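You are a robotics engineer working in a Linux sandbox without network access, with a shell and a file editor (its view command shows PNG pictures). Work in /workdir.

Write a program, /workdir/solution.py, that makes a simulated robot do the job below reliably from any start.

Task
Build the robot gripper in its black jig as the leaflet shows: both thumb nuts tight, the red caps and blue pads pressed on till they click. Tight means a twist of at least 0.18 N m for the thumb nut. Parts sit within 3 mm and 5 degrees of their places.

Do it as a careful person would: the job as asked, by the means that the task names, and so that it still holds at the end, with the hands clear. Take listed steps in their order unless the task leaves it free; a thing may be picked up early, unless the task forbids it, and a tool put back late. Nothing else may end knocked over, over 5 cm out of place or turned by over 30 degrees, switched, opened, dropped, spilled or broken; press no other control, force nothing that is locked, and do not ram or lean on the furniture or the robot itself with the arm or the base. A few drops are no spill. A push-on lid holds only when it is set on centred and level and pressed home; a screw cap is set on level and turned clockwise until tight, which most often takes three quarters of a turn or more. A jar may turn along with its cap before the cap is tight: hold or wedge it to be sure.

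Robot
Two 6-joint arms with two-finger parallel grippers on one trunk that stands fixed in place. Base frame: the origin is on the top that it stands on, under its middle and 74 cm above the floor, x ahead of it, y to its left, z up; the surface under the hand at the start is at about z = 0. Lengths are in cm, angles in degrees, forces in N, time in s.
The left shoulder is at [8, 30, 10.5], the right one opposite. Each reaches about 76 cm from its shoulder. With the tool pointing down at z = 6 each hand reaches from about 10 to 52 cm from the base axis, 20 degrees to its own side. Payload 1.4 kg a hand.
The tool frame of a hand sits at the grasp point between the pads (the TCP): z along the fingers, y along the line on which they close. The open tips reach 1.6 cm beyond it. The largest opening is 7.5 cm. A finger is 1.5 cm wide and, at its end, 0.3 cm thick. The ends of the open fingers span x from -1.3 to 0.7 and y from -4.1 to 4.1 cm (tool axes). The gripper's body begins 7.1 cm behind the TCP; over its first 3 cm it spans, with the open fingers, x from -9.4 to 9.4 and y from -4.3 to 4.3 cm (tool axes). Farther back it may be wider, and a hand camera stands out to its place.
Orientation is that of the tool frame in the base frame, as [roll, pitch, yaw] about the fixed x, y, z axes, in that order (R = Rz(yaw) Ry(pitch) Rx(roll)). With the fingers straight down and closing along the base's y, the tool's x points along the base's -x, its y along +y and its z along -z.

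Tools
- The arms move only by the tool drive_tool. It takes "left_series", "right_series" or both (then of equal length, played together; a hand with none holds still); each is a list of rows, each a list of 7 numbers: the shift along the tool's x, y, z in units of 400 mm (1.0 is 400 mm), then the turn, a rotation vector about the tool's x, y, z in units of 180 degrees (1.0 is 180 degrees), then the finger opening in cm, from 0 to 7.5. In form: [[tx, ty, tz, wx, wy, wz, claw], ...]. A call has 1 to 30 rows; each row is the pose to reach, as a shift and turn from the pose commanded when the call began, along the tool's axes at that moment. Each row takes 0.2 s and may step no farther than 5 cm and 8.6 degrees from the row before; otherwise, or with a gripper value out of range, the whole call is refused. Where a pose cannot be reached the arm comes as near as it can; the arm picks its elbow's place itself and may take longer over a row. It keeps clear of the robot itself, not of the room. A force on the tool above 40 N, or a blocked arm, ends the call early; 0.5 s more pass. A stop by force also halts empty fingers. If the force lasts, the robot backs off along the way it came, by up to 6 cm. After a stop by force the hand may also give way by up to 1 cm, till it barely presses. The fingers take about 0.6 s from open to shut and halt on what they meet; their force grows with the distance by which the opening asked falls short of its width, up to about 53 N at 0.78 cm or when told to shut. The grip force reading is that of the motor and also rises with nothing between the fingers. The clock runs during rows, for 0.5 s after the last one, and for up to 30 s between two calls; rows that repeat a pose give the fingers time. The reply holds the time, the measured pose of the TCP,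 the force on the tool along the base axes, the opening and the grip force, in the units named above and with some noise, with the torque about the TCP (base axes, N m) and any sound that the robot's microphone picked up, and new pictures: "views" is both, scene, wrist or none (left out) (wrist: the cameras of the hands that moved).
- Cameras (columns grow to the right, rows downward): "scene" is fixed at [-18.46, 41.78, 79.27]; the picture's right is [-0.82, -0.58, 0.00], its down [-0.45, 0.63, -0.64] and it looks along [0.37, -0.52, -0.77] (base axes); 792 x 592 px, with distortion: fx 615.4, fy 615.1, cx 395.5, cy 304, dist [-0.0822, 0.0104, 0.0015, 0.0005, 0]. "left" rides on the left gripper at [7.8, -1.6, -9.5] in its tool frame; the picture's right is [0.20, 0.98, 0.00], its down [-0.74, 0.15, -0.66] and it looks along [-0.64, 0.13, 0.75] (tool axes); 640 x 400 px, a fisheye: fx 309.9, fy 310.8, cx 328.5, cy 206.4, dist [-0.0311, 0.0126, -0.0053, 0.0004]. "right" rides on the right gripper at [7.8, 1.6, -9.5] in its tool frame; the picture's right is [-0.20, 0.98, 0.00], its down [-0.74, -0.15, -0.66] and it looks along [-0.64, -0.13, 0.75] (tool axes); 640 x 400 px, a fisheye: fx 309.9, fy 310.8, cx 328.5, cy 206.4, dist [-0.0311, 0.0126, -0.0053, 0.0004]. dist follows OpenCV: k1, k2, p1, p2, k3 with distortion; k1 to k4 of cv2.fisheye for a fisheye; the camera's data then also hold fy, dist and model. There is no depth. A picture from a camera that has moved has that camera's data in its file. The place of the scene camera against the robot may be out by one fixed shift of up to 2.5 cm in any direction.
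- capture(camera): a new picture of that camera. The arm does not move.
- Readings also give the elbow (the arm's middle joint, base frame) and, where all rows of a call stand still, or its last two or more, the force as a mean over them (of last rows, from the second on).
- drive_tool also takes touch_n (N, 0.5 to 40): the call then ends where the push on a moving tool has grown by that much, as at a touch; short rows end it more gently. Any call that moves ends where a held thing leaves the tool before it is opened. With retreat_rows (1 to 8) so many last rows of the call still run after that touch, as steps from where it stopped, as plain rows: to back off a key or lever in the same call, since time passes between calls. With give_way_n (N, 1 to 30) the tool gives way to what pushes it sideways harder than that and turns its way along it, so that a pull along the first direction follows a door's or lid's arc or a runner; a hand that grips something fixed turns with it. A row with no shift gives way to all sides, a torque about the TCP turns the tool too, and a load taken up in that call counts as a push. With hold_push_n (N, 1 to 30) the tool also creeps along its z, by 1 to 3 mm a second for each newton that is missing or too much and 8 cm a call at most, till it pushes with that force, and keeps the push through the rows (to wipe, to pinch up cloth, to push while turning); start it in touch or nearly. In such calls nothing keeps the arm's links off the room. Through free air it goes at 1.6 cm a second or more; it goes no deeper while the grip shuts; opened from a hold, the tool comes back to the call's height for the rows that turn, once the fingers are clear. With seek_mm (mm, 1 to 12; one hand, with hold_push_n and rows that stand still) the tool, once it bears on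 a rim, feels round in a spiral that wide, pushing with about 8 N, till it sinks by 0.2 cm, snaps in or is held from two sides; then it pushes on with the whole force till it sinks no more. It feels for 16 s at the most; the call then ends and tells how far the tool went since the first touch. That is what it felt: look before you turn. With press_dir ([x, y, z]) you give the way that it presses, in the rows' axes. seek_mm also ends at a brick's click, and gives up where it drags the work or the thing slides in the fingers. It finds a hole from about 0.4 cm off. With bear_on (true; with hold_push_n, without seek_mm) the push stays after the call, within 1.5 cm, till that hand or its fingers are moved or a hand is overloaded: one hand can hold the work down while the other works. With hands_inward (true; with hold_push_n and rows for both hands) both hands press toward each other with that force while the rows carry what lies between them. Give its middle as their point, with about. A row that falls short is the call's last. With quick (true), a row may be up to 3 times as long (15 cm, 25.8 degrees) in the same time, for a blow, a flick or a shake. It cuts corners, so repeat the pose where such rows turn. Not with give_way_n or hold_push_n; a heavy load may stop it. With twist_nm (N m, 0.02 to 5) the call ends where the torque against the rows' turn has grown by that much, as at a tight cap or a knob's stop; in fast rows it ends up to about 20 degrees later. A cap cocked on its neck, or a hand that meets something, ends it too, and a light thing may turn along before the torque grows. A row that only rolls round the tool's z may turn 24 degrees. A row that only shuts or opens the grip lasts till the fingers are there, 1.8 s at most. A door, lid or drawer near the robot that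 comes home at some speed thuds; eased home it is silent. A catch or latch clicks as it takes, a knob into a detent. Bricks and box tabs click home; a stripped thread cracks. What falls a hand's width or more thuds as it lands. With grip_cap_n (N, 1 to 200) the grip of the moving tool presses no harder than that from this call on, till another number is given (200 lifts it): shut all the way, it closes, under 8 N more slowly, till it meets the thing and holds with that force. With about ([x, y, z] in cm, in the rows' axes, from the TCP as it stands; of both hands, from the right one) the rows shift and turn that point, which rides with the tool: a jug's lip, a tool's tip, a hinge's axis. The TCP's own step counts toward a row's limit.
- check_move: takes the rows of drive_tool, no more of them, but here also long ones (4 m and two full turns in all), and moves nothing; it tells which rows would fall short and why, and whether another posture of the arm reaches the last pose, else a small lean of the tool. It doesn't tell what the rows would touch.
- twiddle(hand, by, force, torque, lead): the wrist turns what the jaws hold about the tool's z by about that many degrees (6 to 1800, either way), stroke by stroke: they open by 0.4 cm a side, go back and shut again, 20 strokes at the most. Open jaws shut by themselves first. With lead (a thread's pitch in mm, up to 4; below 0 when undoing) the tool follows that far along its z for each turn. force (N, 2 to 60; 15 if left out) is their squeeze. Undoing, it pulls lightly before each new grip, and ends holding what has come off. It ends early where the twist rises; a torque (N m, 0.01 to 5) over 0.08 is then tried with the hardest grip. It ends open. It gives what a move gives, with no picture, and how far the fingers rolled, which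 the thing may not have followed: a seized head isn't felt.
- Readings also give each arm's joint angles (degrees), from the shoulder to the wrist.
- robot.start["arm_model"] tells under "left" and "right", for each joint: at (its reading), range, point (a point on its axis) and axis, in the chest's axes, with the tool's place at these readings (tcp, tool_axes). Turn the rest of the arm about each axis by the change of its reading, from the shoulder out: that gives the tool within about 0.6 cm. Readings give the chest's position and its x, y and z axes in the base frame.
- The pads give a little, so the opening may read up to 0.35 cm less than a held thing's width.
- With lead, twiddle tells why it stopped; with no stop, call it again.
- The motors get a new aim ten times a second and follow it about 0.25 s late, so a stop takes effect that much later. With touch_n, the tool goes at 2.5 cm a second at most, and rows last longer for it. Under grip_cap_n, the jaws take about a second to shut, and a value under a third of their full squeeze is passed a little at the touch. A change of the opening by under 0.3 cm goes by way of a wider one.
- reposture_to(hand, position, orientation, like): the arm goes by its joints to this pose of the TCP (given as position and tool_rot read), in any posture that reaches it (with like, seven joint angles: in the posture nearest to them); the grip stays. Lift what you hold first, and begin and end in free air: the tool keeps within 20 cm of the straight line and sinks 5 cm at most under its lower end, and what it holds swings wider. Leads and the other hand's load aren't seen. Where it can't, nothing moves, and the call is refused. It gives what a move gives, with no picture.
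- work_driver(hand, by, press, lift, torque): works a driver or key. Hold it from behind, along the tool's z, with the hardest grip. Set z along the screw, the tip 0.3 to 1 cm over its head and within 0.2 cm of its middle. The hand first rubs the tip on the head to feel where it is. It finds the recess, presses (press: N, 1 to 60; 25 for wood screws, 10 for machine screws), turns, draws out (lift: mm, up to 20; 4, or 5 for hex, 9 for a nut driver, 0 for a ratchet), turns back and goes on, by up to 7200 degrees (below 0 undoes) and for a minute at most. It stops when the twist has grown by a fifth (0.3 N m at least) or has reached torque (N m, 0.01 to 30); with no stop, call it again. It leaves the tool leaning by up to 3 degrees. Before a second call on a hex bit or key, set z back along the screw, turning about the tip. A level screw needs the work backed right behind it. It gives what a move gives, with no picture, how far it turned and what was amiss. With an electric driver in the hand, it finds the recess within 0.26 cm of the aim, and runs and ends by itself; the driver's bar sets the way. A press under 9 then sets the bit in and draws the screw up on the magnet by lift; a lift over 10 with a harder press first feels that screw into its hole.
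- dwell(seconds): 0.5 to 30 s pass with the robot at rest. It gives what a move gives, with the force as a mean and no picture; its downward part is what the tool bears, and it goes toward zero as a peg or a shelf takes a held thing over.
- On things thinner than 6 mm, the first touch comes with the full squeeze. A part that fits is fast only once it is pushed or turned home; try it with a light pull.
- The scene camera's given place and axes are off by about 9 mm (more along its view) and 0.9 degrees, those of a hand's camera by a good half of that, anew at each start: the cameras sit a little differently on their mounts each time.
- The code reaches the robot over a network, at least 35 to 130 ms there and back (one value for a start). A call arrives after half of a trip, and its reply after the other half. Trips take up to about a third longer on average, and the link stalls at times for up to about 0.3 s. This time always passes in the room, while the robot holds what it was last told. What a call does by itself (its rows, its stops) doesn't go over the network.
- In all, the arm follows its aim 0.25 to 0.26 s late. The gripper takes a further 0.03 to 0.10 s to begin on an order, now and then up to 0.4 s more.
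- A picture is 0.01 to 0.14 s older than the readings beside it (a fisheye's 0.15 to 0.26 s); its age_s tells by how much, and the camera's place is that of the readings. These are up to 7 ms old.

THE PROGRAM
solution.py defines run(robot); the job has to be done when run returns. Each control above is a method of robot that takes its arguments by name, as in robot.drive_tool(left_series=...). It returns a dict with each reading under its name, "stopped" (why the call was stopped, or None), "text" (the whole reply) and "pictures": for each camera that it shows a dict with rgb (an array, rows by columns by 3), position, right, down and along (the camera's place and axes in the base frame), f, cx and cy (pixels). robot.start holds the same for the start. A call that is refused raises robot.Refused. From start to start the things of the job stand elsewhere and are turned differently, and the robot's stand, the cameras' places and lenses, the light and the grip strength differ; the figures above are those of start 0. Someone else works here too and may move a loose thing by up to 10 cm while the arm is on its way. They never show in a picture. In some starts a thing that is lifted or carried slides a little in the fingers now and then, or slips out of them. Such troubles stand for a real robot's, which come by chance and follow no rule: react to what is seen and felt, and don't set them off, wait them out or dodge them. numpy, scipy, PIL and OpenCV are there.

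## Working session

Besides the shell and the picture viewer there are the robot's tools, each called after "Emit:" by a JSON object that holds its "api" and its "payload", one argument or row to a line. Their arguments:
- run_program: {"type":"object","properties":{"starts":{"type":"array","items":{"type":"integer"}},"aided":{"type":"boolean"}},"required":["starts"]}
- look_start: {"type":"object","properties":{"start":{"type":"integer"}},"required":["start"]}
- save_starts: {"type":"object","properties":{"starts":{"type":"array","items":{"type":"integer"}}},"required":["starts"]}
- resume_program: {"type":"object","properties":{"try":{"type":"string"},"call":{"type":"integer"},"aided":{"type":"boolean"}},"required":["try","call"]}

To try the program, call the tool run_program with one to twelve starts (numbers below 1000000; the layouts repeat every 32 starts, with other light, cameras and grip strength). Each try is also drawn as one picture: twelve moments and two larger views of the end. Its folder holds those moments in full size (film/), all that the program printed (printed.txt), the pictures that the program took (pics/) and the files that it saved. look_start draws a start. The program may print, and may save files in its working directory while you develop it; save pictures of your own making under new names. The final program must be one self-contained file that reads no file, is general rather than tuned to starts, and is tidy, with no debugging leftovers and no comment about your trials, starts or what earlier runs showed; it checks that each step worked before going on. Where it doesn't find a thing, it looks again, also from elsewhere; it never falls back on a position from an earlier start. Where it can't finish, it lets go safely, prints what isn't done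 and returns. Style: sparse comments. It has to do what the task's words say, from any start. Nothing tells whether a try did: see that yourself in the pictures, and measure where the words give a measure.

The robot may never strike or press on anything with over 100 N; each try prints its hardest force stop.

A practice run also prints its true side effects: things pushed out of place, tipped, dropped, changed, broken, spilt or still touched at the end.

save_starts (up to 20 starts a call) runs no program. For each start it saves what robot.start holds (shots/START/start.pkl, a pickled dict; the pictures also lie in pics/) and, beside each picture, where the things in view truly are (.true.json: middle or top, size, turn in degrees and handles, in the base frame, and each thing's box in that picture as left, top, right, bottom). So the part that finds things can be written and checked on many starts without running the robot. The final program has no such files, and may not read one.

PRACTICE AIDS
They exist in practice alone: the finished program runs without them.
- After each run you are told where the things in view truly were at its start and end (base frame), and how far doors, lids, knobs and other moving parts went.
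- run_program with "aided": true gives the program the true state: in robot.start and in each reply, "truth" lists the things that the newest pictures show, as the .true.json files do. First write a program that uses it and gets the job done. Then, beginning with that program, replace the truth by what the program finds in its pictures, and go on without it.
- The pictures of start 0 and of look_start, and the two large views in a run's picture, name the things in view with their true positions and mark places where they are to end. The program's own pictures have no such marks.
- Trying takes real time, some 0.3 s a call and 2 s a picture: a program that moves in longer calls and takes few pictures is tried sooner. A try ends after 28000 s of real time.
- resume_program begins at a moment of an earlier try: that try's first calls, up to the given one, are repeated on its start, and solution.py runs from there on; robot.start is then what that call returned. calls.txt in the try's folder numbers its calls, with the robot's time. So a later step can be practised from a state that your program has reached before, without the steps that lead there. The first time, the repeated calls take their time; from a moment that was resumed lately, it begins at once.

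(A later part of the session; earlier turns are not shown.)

Emit:
{"api": "run_program", "payload": {
  "starts": [288,289,290,291,292,294,296,297,298,300,304,306]
}}

```text
start 288: the program ran to its end; ended at 1371 s after 750 calls; force stops 0; side effects: none; picture: runs/026_start288/film.png
truly, at the start (base frame, cm): gripper palm middle [9.4, 13.1, 2.1], turned 44.0 degrees; left gripper finger middle [26.4, 23.7, 1.7], turned 3.0 degrees; right gripper finger middle [39.2, 14.1, 1.7], turned 82.0 degrees; pivot pin middle [32.9, -21.0, 2.1], turned -89.0 degrees; finger link middle [41.7, -19.3, 0.5], turned -41.0 degrees; pivot pin middle [32.9, -24.6, 2.1], turned -89.0 degrees; finger link middle [48.0, -30.5, 0.5], turned 68.0 degrees; pivot pin middle [33.0, -28.2, 2.1], turned -89.0 degrees; finger link middle [12.6, -20.8, 0.5], turned -104.0 degrees; pivot pin middle [33.0, -31.8, 2.1], turned -89.0 degrees; finger link middle [20.8, -35.2, 0.5], turned -111.0 degrees; palm cover middle [26.6, 5.0, 0.4], turned 176.0 degrees; thumb nut middle [14.0, 25.3, 0.8], turned 161.0 degrees; finger pad middle [24.0, -51.0, 1.0], turned -54.0 degrees; pin cap middle [25.7, -43.9, 0.7], turned -43.0 degrees; pin cap middle [29.8, -38.9, 0.7], turned 17.0 degrees
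truly, at the end (base frame, cm): gripper palm middle [22.2, -9.0, 2.9], turned -91.0 degrees; left gripper finger middle [32.7, -3.7, 2.5], turned -90.0 degrees; right gripper finger middle [32.7, -14.3, 2.5], turned -91.0 degrees; pivot pin middle [22.9, -4.3, 2.8], turned -57.0 degrees; finger link middle [27.0, -6.3, 2.7], turned -70.0 degrees; pivot pin middle [22.9, -13.7, 2.8], turned -10.0 degrees; finger link middle [25.8, -3.2, 2.7], turned 110.0 degrees; pivot pin middle [24.1, -7.4, 2.8], turned -34.0 degrees; finger link middle [27.0, -11.7, 2.7], turned -110.0 degrees; pivot pin middle [24.1, -10.6, 2.8], turned -30.0 degrees; finger link middle [25.8, -14.8, 2.7], turned -110.0 degrees; palm cover middle [22.7, -9.0, 3.6], turned -91.0 degrees; thumb nut middle [21.2, -6.1, 4.7], turned 151.0 degrees; finger pad middle [35.9, -12.8, 2.4], turned -90.0 degrees; pin cap middle [29.9, -12.7, 3.9], turned 2.0 degrees; pin cap middle [30.0, -5.3, 3.9], turned 62.0 degrees

start 289: the program ran to its end; ended at 692 s after 436 calls; force stops 2, the hardest at 41 N; side effects: none; picture: runs/026_start289/film.png
truly, at the start (base frame, cm): gripper palm middle [25.7, -5.0, 2.1], turned -87.0 degrees; left gripper finger middle [45.4, -1.2, 1.7], turned -137.0 degrees; right gripper finger middle [8.4, -12.9, 1.7], turned -128.0 degrees; pivot pin middle [34.4, -39.5, 2.1], turned -78.0 degrees; finger link middle [17.5, -13.2, 0.5], turned -4.0 degrees; pivot pin middle [35.1, -43.0, 2.1], turned -78.0 degrees; finger link middle [47.4, -13.7, 0.5], turned -127.0 degrees; pivot pin middle [35.9, -46.5, 2.1], turned -78.0 degrees; finger link middle [44.2, -42.1, 0.5], turned 127.0 degrees; pivot pin middle [36.7, -50.0, 2.1], turned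 -78.0 degrees; finger link middle [18.9, -38.1, 0.5], turned -146.0 degrees; palm cover middle [18.0, 13.7, 0.4], turned 100.0 degrees; thumb nut middle [34.2, -7.1, 0.8], turned -11.0 degrees; finger pad middle [44.7, -50.2, 1.0], turned -164.0 degrees; pin cap middle [25.4, -49.3, 0.7], turned -177.0 degrees; pin cap middle [29.7, -57.7, 0.7], turned 114.0 degrees
truly, at the end (base frame, cm): gripper palm middle [22.3, -23.9, 2.9], turned -71.0 degrees; left gripper finger middle [37.7, -18.8, 2.5], turned -90.0 degrees; right gripper finger middle [37.7, -29.3, 2.5], turned -90.0 degrees; pivot pin middle [24.5, -24.8, 3.4], turned -60.0 degrees; finger link middle [17.5, -13.2, 0.5], turned -4.0 degrees; pivot pin middle [23.5, -21.8, 3.1], turned -38.0 degrees; finger link middle [47.4, -13.7, 0.5], turned -127.0 degrees; pivot pin middle [27.2, -10.0, 1.7], turned 154.0 degrees; finger link middle [44.2, -42.1, 0.5], turned 127.0 degrees; pivot pin middle [29.1, -22.4, 2.5], turned 136.0 degrees; finger link middle [18.9, -38.1, 0.5], turned -146.0 degrees; palm cover middle [18.0, 13.7, 0.4], turned 100.0 degrees; thumb nut middle [34.2, -7.1, 0.8], turned -11.0 degrees; finger pad middle [44.7, -50.2, 1.0], turned -164.0 degrees; pin cap middle [25.4, -49.3, 0.7], turned -177.0 degrees; pin cap middle [29.7, -57.7, 0.7], turned 114.0 degrees
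Stopped: the jaws missed the pin. Not done: pin 3, pin 4, link 1, link 2, link 3, link 4, cover 1, nut 1, tight nut 1, nut 2, tight nut 2, pad 1, pad 2, cap 1, cap 2, cap 3, cap 4.

start 290: the program ran to its end; ended at 1511 s after 819 calls; force stops 0; side effects: none; picture: runs/026_start290/film.png
truly, at the start (base frame, cm): gripper palm middle [24.2, -7.0, 2.1], turned -172.0 degrees; left gripper finger middle [52.0, 4.7, 1.7], turned 157.0 degrees; right gripper finger middle [25.7, 10.4, 1.7], turned 151.0 degrees; pivot pin middle [36.6, -36.1, 2.1], turned -93.0 degrees; finger link middle [39.4, -59.8, 0.5], turned -46.0 degrees; pivot pin middle [36.4, -39.7, 2.1], turned -93.0 degrees; finger link middle [20.6, -33.5, 0.5], turned -10.0 degrees; pivot pin middle [36.2, -43.2, 2.1], turned -93.0 degrees; finger link middle [9.6, -53.7, 0.5], turned 61.0 degrees; pivot pin middle [36.0, -46.8, 2.1], turned -93.0 degrees; finger link middle [23.7, -52.2, 0.5], turned 168.0 degrees; palm cover middle [38.9, 3.1, 0.4], turned 52.0 degrees; thumb nut middle [36.2, 15.3, 0.8], turned 38.0 degrees; finger pad middle [14.7, -40.2, 1.0], turned -165.0 degrees; pin cap middle [44.7, -47.1, 0.7], turned -145.0 degrees; pin cap middle [50.6, -57.1, 0.7], turned -44.0 degrees
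truly, at the end (base frame, cm): gripper palm middle [27.2, -24.0, 2.9], turned -91.0 degrees; left gripper finger middle [37.7, -18.7, 2.5], turned -90.0 degrees; right gripper finger middle [37.7, -29.3, 2.5], turned -90.0 degrees; pivot pin middle [29.1, -25.6, 2.8], turned -121.0 degrees; finger link middle [30.8, -29.8, 2.7], turned 70.0 degrees; pivot pin middle [29.1, -22.4, 2.8], turned -87.0 degrees; finger link middle [30.8, -18.3, 2.7], turned 110.0 degrees; finger link middle [32.0, -26.7, 2.7], turned 70.0 degrees; pivot pin middle [28.0, -19.3, 2.8], turned -95.0 degrees; finger link middle [32.1, -21.3, 2.7], turned -70.0 degrees; palm cover middle [27.6, -24.0, 3.6], turned -91.0 degrees; thumb nut middle [26.2, -26.9, 4.7], turned 142.0 degrees; finger pad middle [40.9, -20.3, 2.4], turned -90.0 degrees; pin cap middle [35.0, -20.3, 3.9], turned -101.0 degrees; pin cap middle [33.8, -17.2, 3.9], turned 16.0 degrees; thumb nut middle [26.2, -21.1, 4.7], turned -33.0 degrees

start 291: the program ran to its end; ended at 1254 s after 660 calls; force stops 0; side effects: none; picture: runs/026_start291/film.png
truly, at the start (base frame, cm): gripper palm middle [22.5, 42.0, 2.1], turned 29.0 degrees; left gripper finger middle [44.8, 40.9, 1.7], turned -169.0 degrees; right gripper finger middle [18.6, 20.8, 1.7], turned -88.0 degrees; pivot pin middle [35.8, -7.6, 2.1], turned -69.0 degrees; finger link middle [12.2, -16.4, 0.5], turned -64.0 degrees; pivot pin middle [37.1, -11.0, 2.1], turned -69.0 degrees; finger link middle [46.1, 5.3, 0.5], turned 11.0 degrees; pivot pin middle [38.3, -14.3, 2.1], turned -69.0 degrees; finger link middle [13.1, -4.9, 0.5], turned 105.0 degrees; pivot pin middle [39.6, -17.7, 2.1], turned -69.0 degrees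; finger link middle [31.6, -29.2, 0.5], turned -107.0 degrees; palm cover middle [36.9, 43.1, 0.4], turned -87.0 degrees; thumb nut middle [41.4, 27.1, 0.8], turned 163.0 degrees; finger pad middle [51.4, -14.3, 1.0], turned -76.0 degrees; pin cap middle [49.8, -9.9, 0.7], turned 56.0 degrees; pin cap middle [36.6, 20.6, 0.7], turned 1.0 degrees
truly, at the end (base frame, cm): gripper palm middle [27.2, 6.0, 2.9], turned -90.0 degrees; left gripper finger middle [37.7, 11.3, 2.5], turned -89.0 degrees; right gripper finger middle [37.7, 0.7, 2.5], turned -90.0 degrees; pivot pin middle [27.9, 10.7, 2.8], turned -46.0 degrees; finger link middle [30.8, 0.2, 2.7], turned -110.0 degrees; pivot pin middle [27.9, 1.3, 2.8], turned -36.0 degrees; finger link middle [30.8, 11.7, 2.7], turned 110.0 degrees; pivot pin middle [29.1, 4.4, 2.8], turned 124.0 degrees; finger link middle [32.0, 8.6, 2.7], turned 110.0 degrees; pivot pin middle [29.1, 7.6, 2.8], turned -178.0 degrees; finger link middle [32.0, 3.3, 2.7], turned 70.0 degrees; palm cover middle [27.6, 6.0, 3.6], turned -90.0 degrees; thumb nut middle [26.2, 8.9, 4.7], turned -69.0 degrees; finger pad middle [40.9, 9.7, 2.4], turned -90.0 degrees; pin cap middle [33.7, 12.8, 3.9], turned 71.0 degrees; pin cap middle [35.0, 9.7, 3.9], turned -14.0 degrees

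start 292: the program ran to its end; ended at 1452 s after 779 calls; force stops 0; side effects: none; picture: runs/026_start292/film.png
truly, at the start (base frame, cm): gripper palm middle [16.9, 19.1, 2.1], turned 105.0 degrees; left gripper finger middle [55.7, 33.4, 1.7], turned 131.0 degrees; right gripper finger middle [39.3, 14.9, 1.7], turned 81.0 degrees; pivot pin middle [29.1, -15.2, 2.1], turned -87.0 degrees; finger link middle [36.1, -45.0, 0.5], turned -157.0 degrees; pivot pin middle [29.3, -18.8, 2.1], turned -87.0 degrees; finger link middle [20.0, 3.8, 0.5], turned -6.0 degrees; pivot pin middle [29.5, -22.4, 2.1], turned -87.0 degrees; finger link middle [9.2, -10.1, 0.5], turned -86.0 degrees; pivot pin middle [29.7, -26.0, 2.1], turned -87.0 degrees; finger link middle [48.5, -21.3, 0.5], turned -165.0 degrees; palm cover middle [24.4, 36.4, 0.4], turned 92.0 degrees; thumb nut middle [24.3, 22.5, 0.8], turned 22.0 degrees; finger pad middle [40.8, -17.6, 1.0], turned -99.0 degrees; pin cap middle [45.8, -3.2, 0.7], turned 63.0 degrees; pin cap middle [39.7, -31.3, 0.7], turned 41.0 degrees
truly, at the end (base frame, cm): gripper palm middle [27.2, -4.0, 2.9], turned -91.0 degrees; left gripper finger middle [37.7, 1.2, 2.5], turned -90.0 degrees; right gripper finger middle [37.7, -9.3, 2.5], turned -90.0 degrees; pivot pin middle [28.0, 0.7, 2.8], turned -72.0 degrees; finger link middle [32.0, -1.3, 2.7], turned -70.0 degrees; finger link middle [32.0, -6.6, 2.7], turned -110.0 degrees; pivot pin middle [29.1, -2.4, 2.8], turned -57.0 degrees; finger link middle [30.9, 1.7, 2.7], turned -70.0 degrees; pivot pin middle [29.1, -5.6, 2.8], turned -94.0 degrees; finger link middle [30.8, -9.8, 2.7], turned 70.0 degrees; palm cover middle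 [27.7, -4.0, 3.6], turned -91.0 degrees; thumb nut middle [26.2, -1.1, 4.7], turned 14.0 degrees; finger pad middle [40.9, -7.7, 2.4], turned -90.0 degrees; pin cap middle [33.8, 2.8, 3.9], turned 108.0 degrees; pin cap middle [34.9, -7.7, 3.9], turned 71.0 degrees; thumb nut middle [26.2, -6.9, 4.7], turned 106.0 degrees

start 294: the program ran to its end; ended at 1377 s after 710 calls; force stops 0; side effects: none; picture: runs/026_start294/film.png
truly, at the start (base frame, cm): gripper palm middle [22.7, 8.6, 2.1], turned -96.0 degrees; left gripper finger middle [46.3, 3.9, 1.7], turned -162.0 degrees; right gripper finger middle [47.4, 28.7, 1.7], turned -175.0 degrees; pivot pin middle [41.8, -26.5, 2.1], turned -111.0 degrees; finger link middle [50.9, -34.0, 0.5], turned -111.0 degrees; pivot pin middle [40.5, -29.9, 2.1], turned -111.0 degrees; finger link middle [32.8, -41.9, 0.5], turned 171.0 degrees; pivot pin middle [39.2, -33.3, 2.1], turned -111.0 degrees; finger link middle [26.0, -25.8, 0.5], turned 75.0 degrees; pivot pin middle [37.9, -36.6, 2.1], turned -111.0 degrees; finger link middle [51.7, -41.7, 0.5], turned 90.0 degrees; palm cover middle [34.4, 17.8, 0.4], turned 159.0 degrees; thumb nut middle [10.5, 14.8, 0.8], turned -115.0 degrees; finger pad middle [19.5, -39.7, 1.0], turned 161.0 degrees; pin cap middle [49.3, -7.0, 0.7], turned 170.0 degrees; pin cap middle [43.1, -19.4, 0.7], turned 89.0 degrees
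truly, at the end (base frame, cm): gripper palm middle [27.2, -9.0, 2.9], turned -91.0 degrees; left gripper finger middle [37.7, -3.7, 2.5], turned -90.0 degrees; right gripper finger middle [37.7, -14.3, 2.5], turned -90.0 degrees; pivot pin middle [28.0, -4.3, 2.8], turned -78.0 degrees; finger link middle [30.9, -3.3, 2.7], turned -70.0 degrees; pivot pin middle [27.9, -13.7, 2.8], turned -57.0 degrees; finger link middle [32.0, -11.7, 2.7], turned -109.0 degrees; pivot pin middle [29.1, -7.4, 2.8], turned -47.0 degrees; finger link middle [32.1, -6.4, 2.7], turned 110.0 degrees; pivot pin middle [29.1, -10.6, 2.8], turned -46.0 degrees; finger link middle [30.8, -14.7, 2.7], turned 71.0 degrees; palm cover middle [27.7, -9.0, 3.6], turned -90.0 degrees; thumb nut middle [26.2, -6.1, 4.7], turned 177.0 degrees; finger pad middle [40.9, -12.7, 2.4], turned 90.0 degrees; pin cap middle [33.8, -2.2, 3.9], turned -145.0 degrees; pin cap middle [35.0, -5.3, 3.9], turned -46.0 degrees

start 296: the program ran to its end; ended at 1267 s after 665 calls; force stops 0; side effects: none; picture: runs/026_start296/film.png
truly, at the start (base frame, cm): gripper palm middle [23.6, -15.0, 2.1], turned 7.0 degrees; left gripper finger middle [13.1, -40.2, 1.7], turned 0.0 degrees; right gripper finger middle [44.6, -23.5, 1.7], turned 174.0 degrees; pivot pin middle [37.5, -49.9, 2.1], turned -92.0 degrees; finger link middle [37.0, -14.8, 0.5], turned -151.0 degrees; pivot pin middle [37.4, -53.5, 2.1], turned -92.0 degrees; finger link middle [14.9, -55.4, 0.5], turned -11.0 degrees; pivot pin middle [37.3, -57.1, 2.1], turned -92.0 degrees; finger link middle [20.1, -67.3, 0.5], turned -52.0 degrees; pivot pin middle [37.2, -60.7, 2.1], turned -92.0 degrees; finger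 link middle [27.6, -56.3, 0.5], turned -59.0 degrees; palm cover middle [12.3, -0.7, 0.4], turned -35.0 degrees; thumb nut middle [46.6, -10.6, 0.8], turned -30.0 degrees; finger pad middle [43.6, -45.8, 1.0], turned -112.0 degrees; pin cap middle [35.9, -66.2, 0.7], turned 68.0 degrees; pin cap middle [52.4, -67.2, 0.7], turned -44.0 degrees
truly, at the end (base frame, cm): gripper palm middle [27.2, -34.0, 2.9], turned -91.0 degrees; left gripper finger middle [37.7, -28.7, 2.5], turned -90.0 degrees; right gripper finger middle [37.7, -39.3, 2.5], turned -89.0 degrees; pivot pin middle [29.1, -35.6, 2.8], turned -104.0 degrees; finger link middle [32.0, -31.3, 2.7], turned 110.0 degrees; pivot pin middle [29.1, -32.4, 2.8], turned -104.0 degrees; finger link middle [32.0, -36.7, 2.7], turned 70.0 degrees; finger link middle [30.8, -28.2, 2.7], turned 110.0 degrees; pivot pin middle [27.9, -29.3, 2.8], turned 100.0 degrees; finger link middle [30.8, -39.8, 2.7], turned 70.0 degrees; palm cover middle [27.6, -34.0, 3.6], turned -91.0 degrees; thumb nut middle [26.2, -31.1, 4.7], turned 167.0 degrees; finger pad middle [40.9, -30.3, 2.4], turned -91.0 degrees; pin cap middle [34.9, -30.2, 3.9], turned 131.0 degrees; pin cap middle [33.8, -40.9, 3.9], turned -29.0 degrees; thumb nut middle [26.2, -36.9, 4.7], turned -158.0 degrees

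start 297: the program ran to its end; ended at 1401 s after 758 calls; force stops 0; side effects: none; picture: runs/026_start297/film.png
truly, at the start (base frame, cm): gripper palm middle [14.6, -2.1, 2.1], turned -151.0 degrees; left gripper finger middle [49.2, 26.6, 1.7], turned 82.0 degrees; right gripper finger middle [40.5, 13.8, 1.7], turned -107.0 degrees; pivot pin middle [34.1, -23.7, 2.1], turned -87.0 degrees; finger link middle [43.0, -29.4, 0.5], turned -70.0 degrees; pivot pin middle [34.3, -27.3, 2.1], turned -87.0 degrees; finger link middle [24.6, -20.2, 0.5], turned 170.0 degrees; pivot pin middle [34.6, -30.9, 2.1], turned -87.0 degrees; finger link middle [37.6, -18.4, 0.5], turned 74.0 degrees; pivot pin middle [34.8, -34.5, 2.1], turned -87.0 degrees; finger link middle [23.0, -37.2, 0.5], turned 76.0 degrees; palm cover middle [10.2, 12.8, 0.4], turned -77.0 degrees; thumb nut middle [43.5, 33.1, 0.8], turned 37.0 degrees; finger pad middle [19.2, -14.1, 1.0], turned -154.0 degrees; pin cap middle [20.2, 9.3, 0.7], turned 152.0 degrees; pin cap middle [51.2, -43.3, 0.7], turned -154.0 degrees
truly, at the end (base frame, cm): gripper palm middle [27.2, -4.0, 2.9], turned -91.0 degrees; left gripper finger middle [37.7, 1.3, 2.5], turned -90.0 degrees; right gripper finger middle [37.7, -9.3, 2.5], turned -90.0 degrees; finger link middle [30.8, -9.7, 2.7], turned -110.0 degrees; pivot pin middle [29.1, -2.4, 2.8], turned 134.0 degrees; finger link middle [32.0, -1.3, 2.7], turned 110.0 degrees; finger link middle [32.0, -6.6, 2.7], turned 70.0 degrees; pivot pin middle [28.0, 0.7, 2.8], turned 134.0 degrees; finger link middle [30.9, 1.8, 2.7], turned 110.0 degrees; palm cover middle [27.6, -3.9, 3.6], turned -90.0 degrees; thumb nut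 middle [26.2, -1.1, 4.7], turned -48.0 degrees; finger pad middle [40.9, -7.7, 2.4], turned 90.0 degrees; pin cap middle [35.0, -7.7, 3.9], turned 122.0 degrees; pin cap middle [34.9, -0.3, 3.9], turned -93.0 degrees; thumb nut middle [26.2, -6.9, 4.7], turned -127.0 degrees; finger pad middle [40.9, -0.3, 2.4], turned -90.0 degrees

start 298: the program ran to its end; ended at 1411 s after 778 calls; force stops 0; side effects: none; picture: runs/026_start298/film.png
truly, at the start (base frame, cm): gripper palm middle [23.6, 2.1, 2.1], turned -9.0 degrees; left gripper finger middle [8.7, 14.1, 1.7], turned -42.0 degrees; right gripper finger middle [-8.2, 20.6, 1.7], turned -121.0 degrees; pivot pin middle [32.6, 45.1, 2.1], turned 26.0 degrees; finger link middle [51.9, 30.8, 0.5], turned -25.0 degrees; pivot pin middle [35.8, 46.7, 2.1], turned 26.0 degrees; finger link middle [52.9, 57.4, 0.5], turned 129.0 degrees; pivot pin middle [39.1, 48.2, 2.1], turned 26.0 degrees; finger link middle [38.4, 71.5, 0.5], turned -92.0 degrees; pivot pin middle [42.3, 49.8, 2.1], turned 26.0 degrees; finger link middle [39.9, 28.4, 0.5], turned -10.0 degrees; palm cover middle [-14.1, 3.8, 0.4], turned -12.0 degrees; thumb nut middle [3.5, 7.7, 0.8], turned 112.0 degrees; finger pad middle [46.7, 43.8, 1.0], turned 156.0 degrees; pin cap middle [32.3, 66.0, 0.7], turned 45.0 degrees; thumb nut middle [36.8, 19.9, 0.8], turned 20.0 degrees
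truly, at the end (base frame, cm): gripper palm middle [26.0, 29.1, 2.9], turned 44.0 degrees; left gripper finger middle [14.9, 32.8, 2.5], turned 46.0 degrees; right gripper finger middle [22.3, 40.3, 2.5], turned 45.0 degrees; finger link middle [20.7, 30.7, 2.7], turned 65.0 degrees; pivot pin middle [23.5, 29.4, 2.8], turned -75.0 degrees; finger link middle [27.6, 35.8, 2.7], turned 25.0 degrees; finger link middle [19.4, 27.6, 2.7], turned 65.0 degrees; pivot pin middle [22.2, 26.3, 2.8], turned 9.0 degrees; finger link middle [24.5, 34.4, 2.7], turned 25.0 degrees; palm cover middle [25.8, 29.5, 3.6], turned 44.0 degrees; thumb nut middle [24.6, 26.4, 4.7], turned 74.0 degrees; finger pad middle [13.6, 36.2, 2.4], turned -134.0 degrees; pin cap middle [26.2, 38.6, 3.9], turned -61.0 degrees; pin cap middle [17.9, 32.0, 3.9], turned 152.0 degrees; thumb nut middle [28.8, 30.4, 4.7], turned -68.0 degrees; finger pad middle [19.0, 41.5, 2.4], turned -136.0 degrees

start 300: the program ran to its end; ended at 1341 s after 723 calls; force stops 0; side effects: none; picture: runs/026_start300/film.png
truly, at the start (base frame, cm): gripper palm middle [21.3, 9.2, 2.1], turned 171.0 degrees; left gripper finger middle [40.2, 28.8, 1.7], turned 84.0 degrees; right gripper finger middle [39.7, 16.5, 1.7], turned 173.0 degrees; pivot pin middle [37.4, -18.5, 2.1], turned -79.0 degrees; finger link middle [15.2, -8.8, 0.5], turned 94.0 degrees; pivot pin middle [38.0, -22.0, 2.1], turned -79.0 degrees; finger link middle [18.8, -42.2, 0.5], turned -99.0 degrees; pivot pin middle [38.7, -25.6, 2.1], turned -79.0 degrees; finger link middle [47.1, -17.4, 0.5], turned 85.0 degrees; pivot pin middle [39.4, -29.1, 2.1], turned -79.0 degrees; finger link middle [17.6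, -26.4, 0.5], turned 14.0 degrees; palm cover middle [23.1, 32.2, 0.4], turned -159.0 degrees; thumb nut middle [57.2, 23.9, 0.8], turned 150.0 degrees; finger pad middle [33.0, -38.2, 1.0], turned -92.0 degrees; pin cap middle [33.3, 8.7, 0.7], turned -152.0 degrees; pin cap middle [45.7, -29.2, 0.7], turned 18.0 degrees
truly, at the end (base frame, cm): gripper palm middle [27.2, -4.0, 2.9], turned -91.0 degrees; left gripper finger middle [37.7, 1.3, 2.5], turned -90.0 degrees; right gripper finger middle [37.7, -9.3, 2.5], turned -90.0 degrees; pivot pin middle [29.1, -2.4, 2.8], turned 136.0 degrees; finger link middle [32.0, -6.7, 2.7], turned 70.0 degrees; pivot pin middle [29.1, -5.6, 2.8], turned 107.0 degrees; finger link middle [32.0, -1.4, 2.7], turned -70.0 degrees; pivot pin middle [27.9, -8.7, 2.8], turned 123.0 degrees; finger link middle [30.9, 1.8, 2.7], turned 110.0 degrees; pivot pin middle [28.0, 0.7, 2.8], turned 127.0 degrees; finger link middle [30.8, -9.7, 2.7], turned -110.0 degrees; palm cover middle [27.7, -4.0, 3.6], turned -91.0 degrees; thumb nut middle [26.2, -1.1, 4.7], turned 47.0 degrees; finger pad middle [40.9, -7.7, 2.4], turned -89.0 degrees; pin cap middle [33.7, -10.8, 3.9], turned 178.0 degrees; pin cap middle [35.0, -7.7, 3.9], turned 64.0 degrees

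start 304: the program ran to its end; ended at 1230 s after 626 calls; force stops 0; side effects: none; picture: runs/026_start304/film.png
truly, at the start (base frame, cm): gripper palm middle [30.1, 23.1, 2.1], turned 85.0 degrees; left gripper finger middle [43.1, 35.0, 1.7], turned -99.0 degrees; right gripper finger middle [17.8, 4.4, 1.7], turned 12.0 degrees; pivot pin middle [35.7, -10.0, 2.1], turned -84.0 degrees; finger link middle [30.5, -32.4, 0.5], turned -142.0 degrees; pivot pin middle [36.1, -13.5, 2.1], turned -84.0 degrees; finger link middle [18.7, -8.3, 0.5], turned 151.0 degrees; pivot pin middle [36.5, -17.1, 2.1], turned -84.0 degrees; finger link middle [45.1, -30.1, 0.5], turned -173.0 degrees; pivot pin middle [36.9, -20.7, 2.1], turned -84.0 degrees; finger link middle [26.7, -7.1, 0.5], turned -125.0 degrees; palm cover middle [23.3, 48.2, 0.4], turned 2.0 degrees; thumb nut middle [18.7, 36.2, 0.8], turned -111.0 degrees; finger pad middle [29.9, -18.5, 1.0], turned -44.0 degrees; pin cap middle [46.7, -9.5, 0.7], turned -62.0 degrees; pin cap middle [46.2, 2.3, 0.7], turned -20.0 degrees
truly, at the end (base frame, cm): gripper palm middle [27.2, 6.0, 2.9], turned -91.0 degrees; left gripper finger middle [37.7, 11.2, 2.5], turned -91.0 degrees; right gripper finger middle [37.7, 0.7, 2.5], turned -91.0 degrees; pivot pin middle [28.0, 10.7, 2.8], turned -58.0 degrees; finger link middle [32.0, 3.3, 2.7], turned 70.0 degrees; pivot pin middle [27.9, 1.3, 2.8], turned -56.0 degrees; finger link middle [30.8, 0.3, 2.7], turned -110.0 degrees; pivot pin middle [29.1, 7.6, 2.8], turned -45.0 degrees; finger link middle [30.9, 11.7, 2.7], turned -70.0 degrees; pivot pin middle [29.1, 4.4, 2.8], turned -45.0 degrees; finger link middle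 [32.1, 8.6, 2.7], turned -70.0 degrees; palm cover middle [27.7, 6.0, 3.6], turned -91.0 degrees; thumb nut middle [26.2, 8.9, 4.7], turned -179.0 degrees; finger pad middle [40.9, 2.2, 2.4], turned -91.0 degrees; pin cap middle [35.0, 2.3, 3.9], turned 103.0 degrees; pin cap middle [34.9, 9.7, 3.9], turned -35.0 degrees

start 306: the program ran to its end; ended at 1347 s after 738 calls; force stops 0; side effects: none; picture: runs/026_start306/film.png
truly, at the start (base frame, cm): gripper palm middle [19.5, -3.0, 2.1], turned -137.0 degrees; left gripper finger middle [31.1, -8.9, 1.7], turned -17.0 degrees; right gripper finger middle [41.9, -10.6, 1.7], turned 96.0 degrees; pivot pin middle [41.8, -39.4, 2.1], turned -87.0 degrees; finger link middle [24.8, -39.6, 0.5], turned 102.0 degrees; pivot pin middle [42.0, -43.0, 2.1], turned -87.0 degrees; finger link middle [9.4, -51.1, 0.5], turned -72.0 degrees; pivot pin middle [42.2, -46.6, 2.1], turned -87.0 degrees; finger link middle [53.4, -50.0, 0.5], turned 102.0 degrees; pivot pin middle [42.4, -50.2, 2.1], turned -87.0 degrees; finger link middle [19.1, -60.4, 0.5], turned 81.0 degrees; palm cover middle [38.6, 13.5, 0.4], turned 46.0 degrees; thumb nut middle [17.6, -21.0, 0.8], turned -26.0 degrees; finger pad middle [51.8, -58.4, 1.0], turned 120.0 degrees; pin cap middle [11.3, -37.0, 0.7], turned -67.0 degrees; pin cap middle [45.8, -27.3, 0.7], turned 139.0 degrees
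truly, at the end (base frame, cm): gripper palm middle [27.2, -24.0, 2.9], turned -91.0 degrees; left gripper finger middle [37.7, -18.8, 2.5], turned -90.0 degrees; right gripper finger middle [37.7, -29.3, 2.5], turned -90.0 degrees; pivot pin middle [29.1, -25.6, 2.8], turned -31.0 degrees; finger link middle [32.0, -26.7, 2.7], turned 70.0 degrees; pivot pin middle [29.1, -22.4, 2.8], turned -46.0 degrees; finger link middle [32.0, -21.3, 2.7], turned 110.0 degrees; pivot pin middle [27.9, -28.7, 2.8], turned 149.0 degrees; finger link middle [30.9, -18.2, 2.7], turned 110.0 degrees; pivot pin middle [28.0, -19.3, 2.8], turned -148.0 degrees; finger link middle [30.8, -29.8, 2.7], turned 70.0 degrees; palm cover middle [27.6, -24.0, 3.6], turned -91.0 degrees; thumb nut middle [26.2, -26.9, 4.7], turned -77.0 degrees; finger pad middle [40.9, -27.7, 2.4], turned 91.0 degrees; pin cap middle [33.8, -17.2, 3.9], turned 157.0 degrees; pin cap middle [33.8, -30.9, 3.9], turned 140.0 degrees
```

View /workdir/runs/026_start289/film.png

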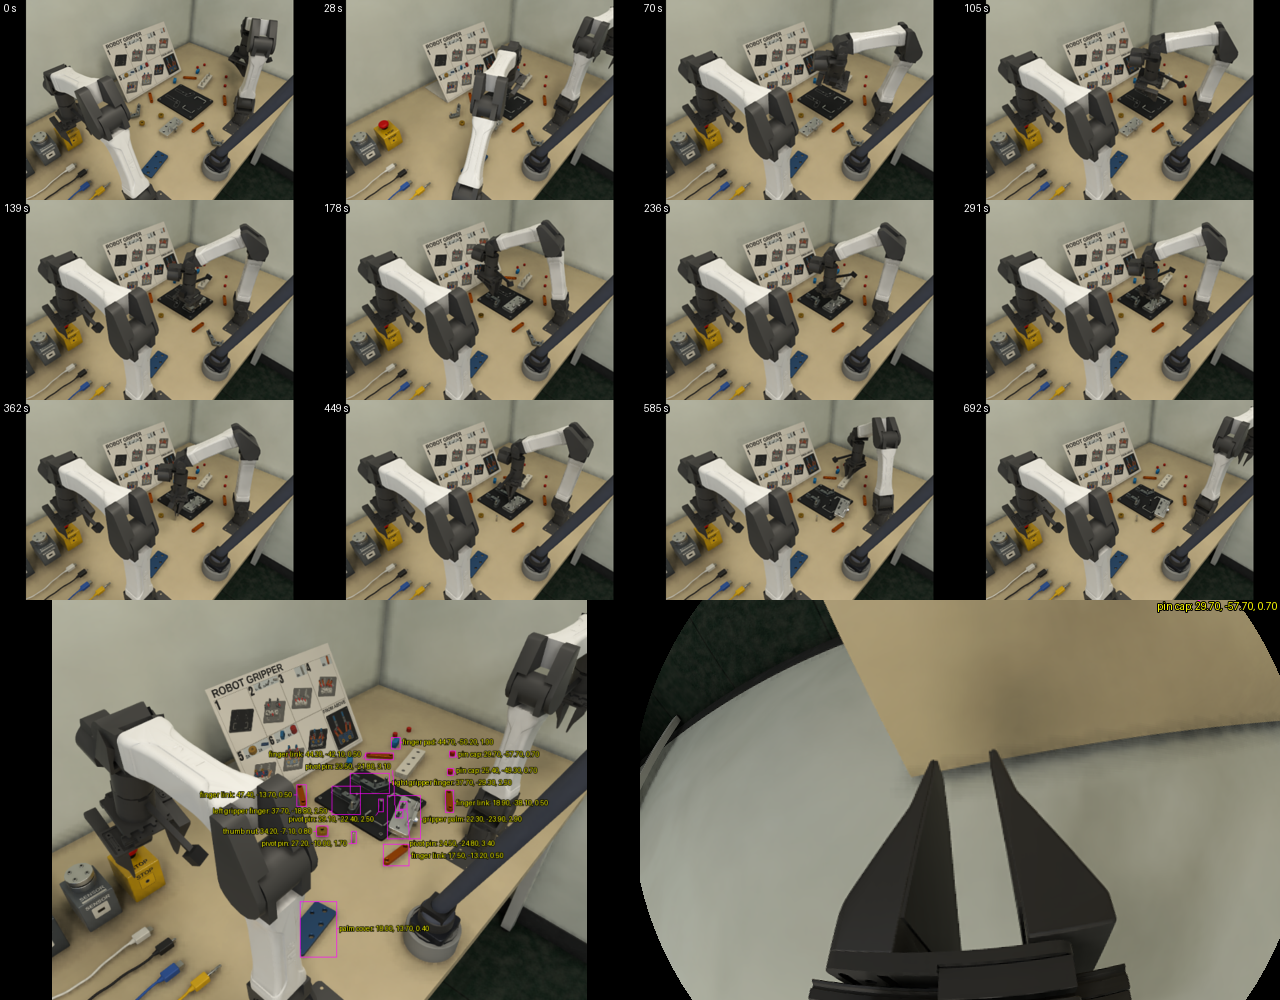

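```bash
cd /workdir; ls runs/026_start289; ls runs/026_start289/pics | tr '\n' ' '; head -c 600 runs/026_start289/calls.txt; grep -n -i "stop" runs/026_start289/calls.txt | cut -c1-200 | head
```

```text
calls.txt
film
film.png
pics
printed.txt
solution.py
000_left.json 000_left.png 000_right.json 000_right.png 000_scene.json 000_scene.png 002_left.json 002_left.png 004_left.json 004_left.png 006_left.json 006_left.png 007_left.json 007_left.png 009_left.json 009_left.png 010_left.json 010_left.png 012_left.json 012_left.png 013_left.json 013_left.png 015_left.json 015_left.png 016_left.json 016_left.png 018_left.json 018_left.png 019_left.json 019_left.png 021_left.json 021_left.png 024_right.json 024_right.png 027_right.json 027_right.png 028_right.json 028_right.png 029_right.json 029_right.png 031_right.json 031_right.png 032_right.json 032_right.png 034_right.json 034_right.png 035_right.json 035_right.png 037_right.json 037_right.png 038_right.json 038_right.png 040_right.json 040_right.png 041_right.json 041_right.png 054_right.json 054_right.png 070_right.json 070_right.png 071_right.json 071_right.png 086_right.json 086_right.png 096_right.json 096_right.png 098_right.json 098_right.png 109_right.json 109_right.png 119_right.json 119_right.png 120_right.json 120_right.png 130_right.json 130_right.png 146_right.json 146_right.png 147_right.json 147_right.png 155_right.json 155_right.png 158_right.json 158_right.png 166_right.json 166_right.png 188_right.json 188_right.png 208_right.json 208_right.png 229_right.json 229_right.png 249_right.json 249_right.png 250_right.json 250_right.png 258_right.json 258_right.png 259_right.json 259_right.png 262_right.json 262_right.png 269_right.json 269_right.png 276_right.json 276_right.png 284_right.json 284_right.png 291_right.json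 291_right.png 311_right.json 311_right.png 332_right.json 332_right.png 347_right.json 347_right.png 348_right.json 348_right.png 360_right.json 360_right.png 370_right.json 370_right.png 381_right.json 381_right.png 389_right.json 389_right.png 400_right.json 400_right.png 408_right.json 408_right.png 417_right.json 417_right.png 428_right.json 428_right.png 437_right.json 437_right.png 445_right.json 445_right.png 456_right.json 456_right.png 464_right.json 464_right.png 474_right.json 474_right.png 1 4.0 s drive_tool
2 5.4 s drive_tool
3 12.1 s drive_tool
4 16.8 s drive_tool
5 20.7 s drive_tool
6 23.9 s drive_tool
7 27.9 s drive_tool
8 30.0 s drive_tool
9 33.4 s drive_tool
10 36.2 s drive_tool
11 41.8 s drive_tool
12 46.2 s drive_tool
13 53.1 s drive_tool
14 56.5 s drive_tool
15 61.4 s drive_tool
16 62.7 s drive_tool
17 69.5 s drive_tool
18 70.7 s drive_tool
19 74.4 s drive_tool
20 80.2 s drive_tool
21 83.4 s drive_tool
22 88.6 s drive_tool
23 91.5 s drive_tool
24 94.8 s drive_tool
25 99.6 s drive_tool
26 105.0 s drive_tool
27 110.0 s drive_tool
28 117.5 s drive_tool
29 119.9 s drive_too
```

```bash
cd /workdir; ls; cmp solution.py final_a.py && echo same; wc -l solution.py src/*; ls runs | tail -30
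```

```text
ba.py
cal1.py
calls.py
dev.py
devsrc
dry.py
exp
fake.py
final.py
final_a.py
geom.py
geom_old.py
jigba.py
jigba2.py
jigba3.py
jigfit.pkl
jigobs.pkl
jigposes.pkl
jigs.pkl
kinfit.py
kinfit2.py
look.py
m_grip.py
m_jig.py
m_parts.py
mk.sh
mkfinal.sh
mm.py
mont.py
pics
prep.py
resume.txt
rp.py
runs
sf.py
shots
solution.py
src
src_bak1
src_bak2
src_bak3
src_bak4
src_bak5
start0
sub.py
summ.py
t1.py
t_13.py
t_det.py
t_dev.py
t_fake.py
t_far.py
t_held.py
t_jig.py
t_l10.py
t_none.py
t_oor.py
t_oor2.py
t_orc.py
t_orc2.py
t_orc3.py
t_per.py
t_per2.py
t_per3.py
t_pin.py
t_plan.py
t_push.py
t_rough.py
t_seat.py
t_see.py
t_sight.py
t_sph.py
t_stop.py
t_tr.py
t_why.py
v
views.pkl
same
  2052 solution.py
     5 src/0_head.txt
   123 src/a_geom.py
    63 src/b_cam.py
   246 src/c_edges.py
   102 src/d_models.py
   119 src/e_calib.py
   328 src/f_arms.py
   259 src/g_find.py
   149 src/h_scout.py
   125 src/i_grasp.py
   291 src/j_handle.py
   252 src/k_build.py
    11 src/z_run.py
  4125 total
024_start29
024_start30
024_start31
024_start39
024_start45
024_start7
025_start261
025_start263
025_start267
025_start269
025_start270
025_start271
025_start273
025_start277
025_start284
025_start285
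025_start286
025_start287
026_start288
026_start289
026_start290
026_start291
026_start292
026_start294
026_start296
026_start297
026_start298
026_start300
026_start304
026_start306
```

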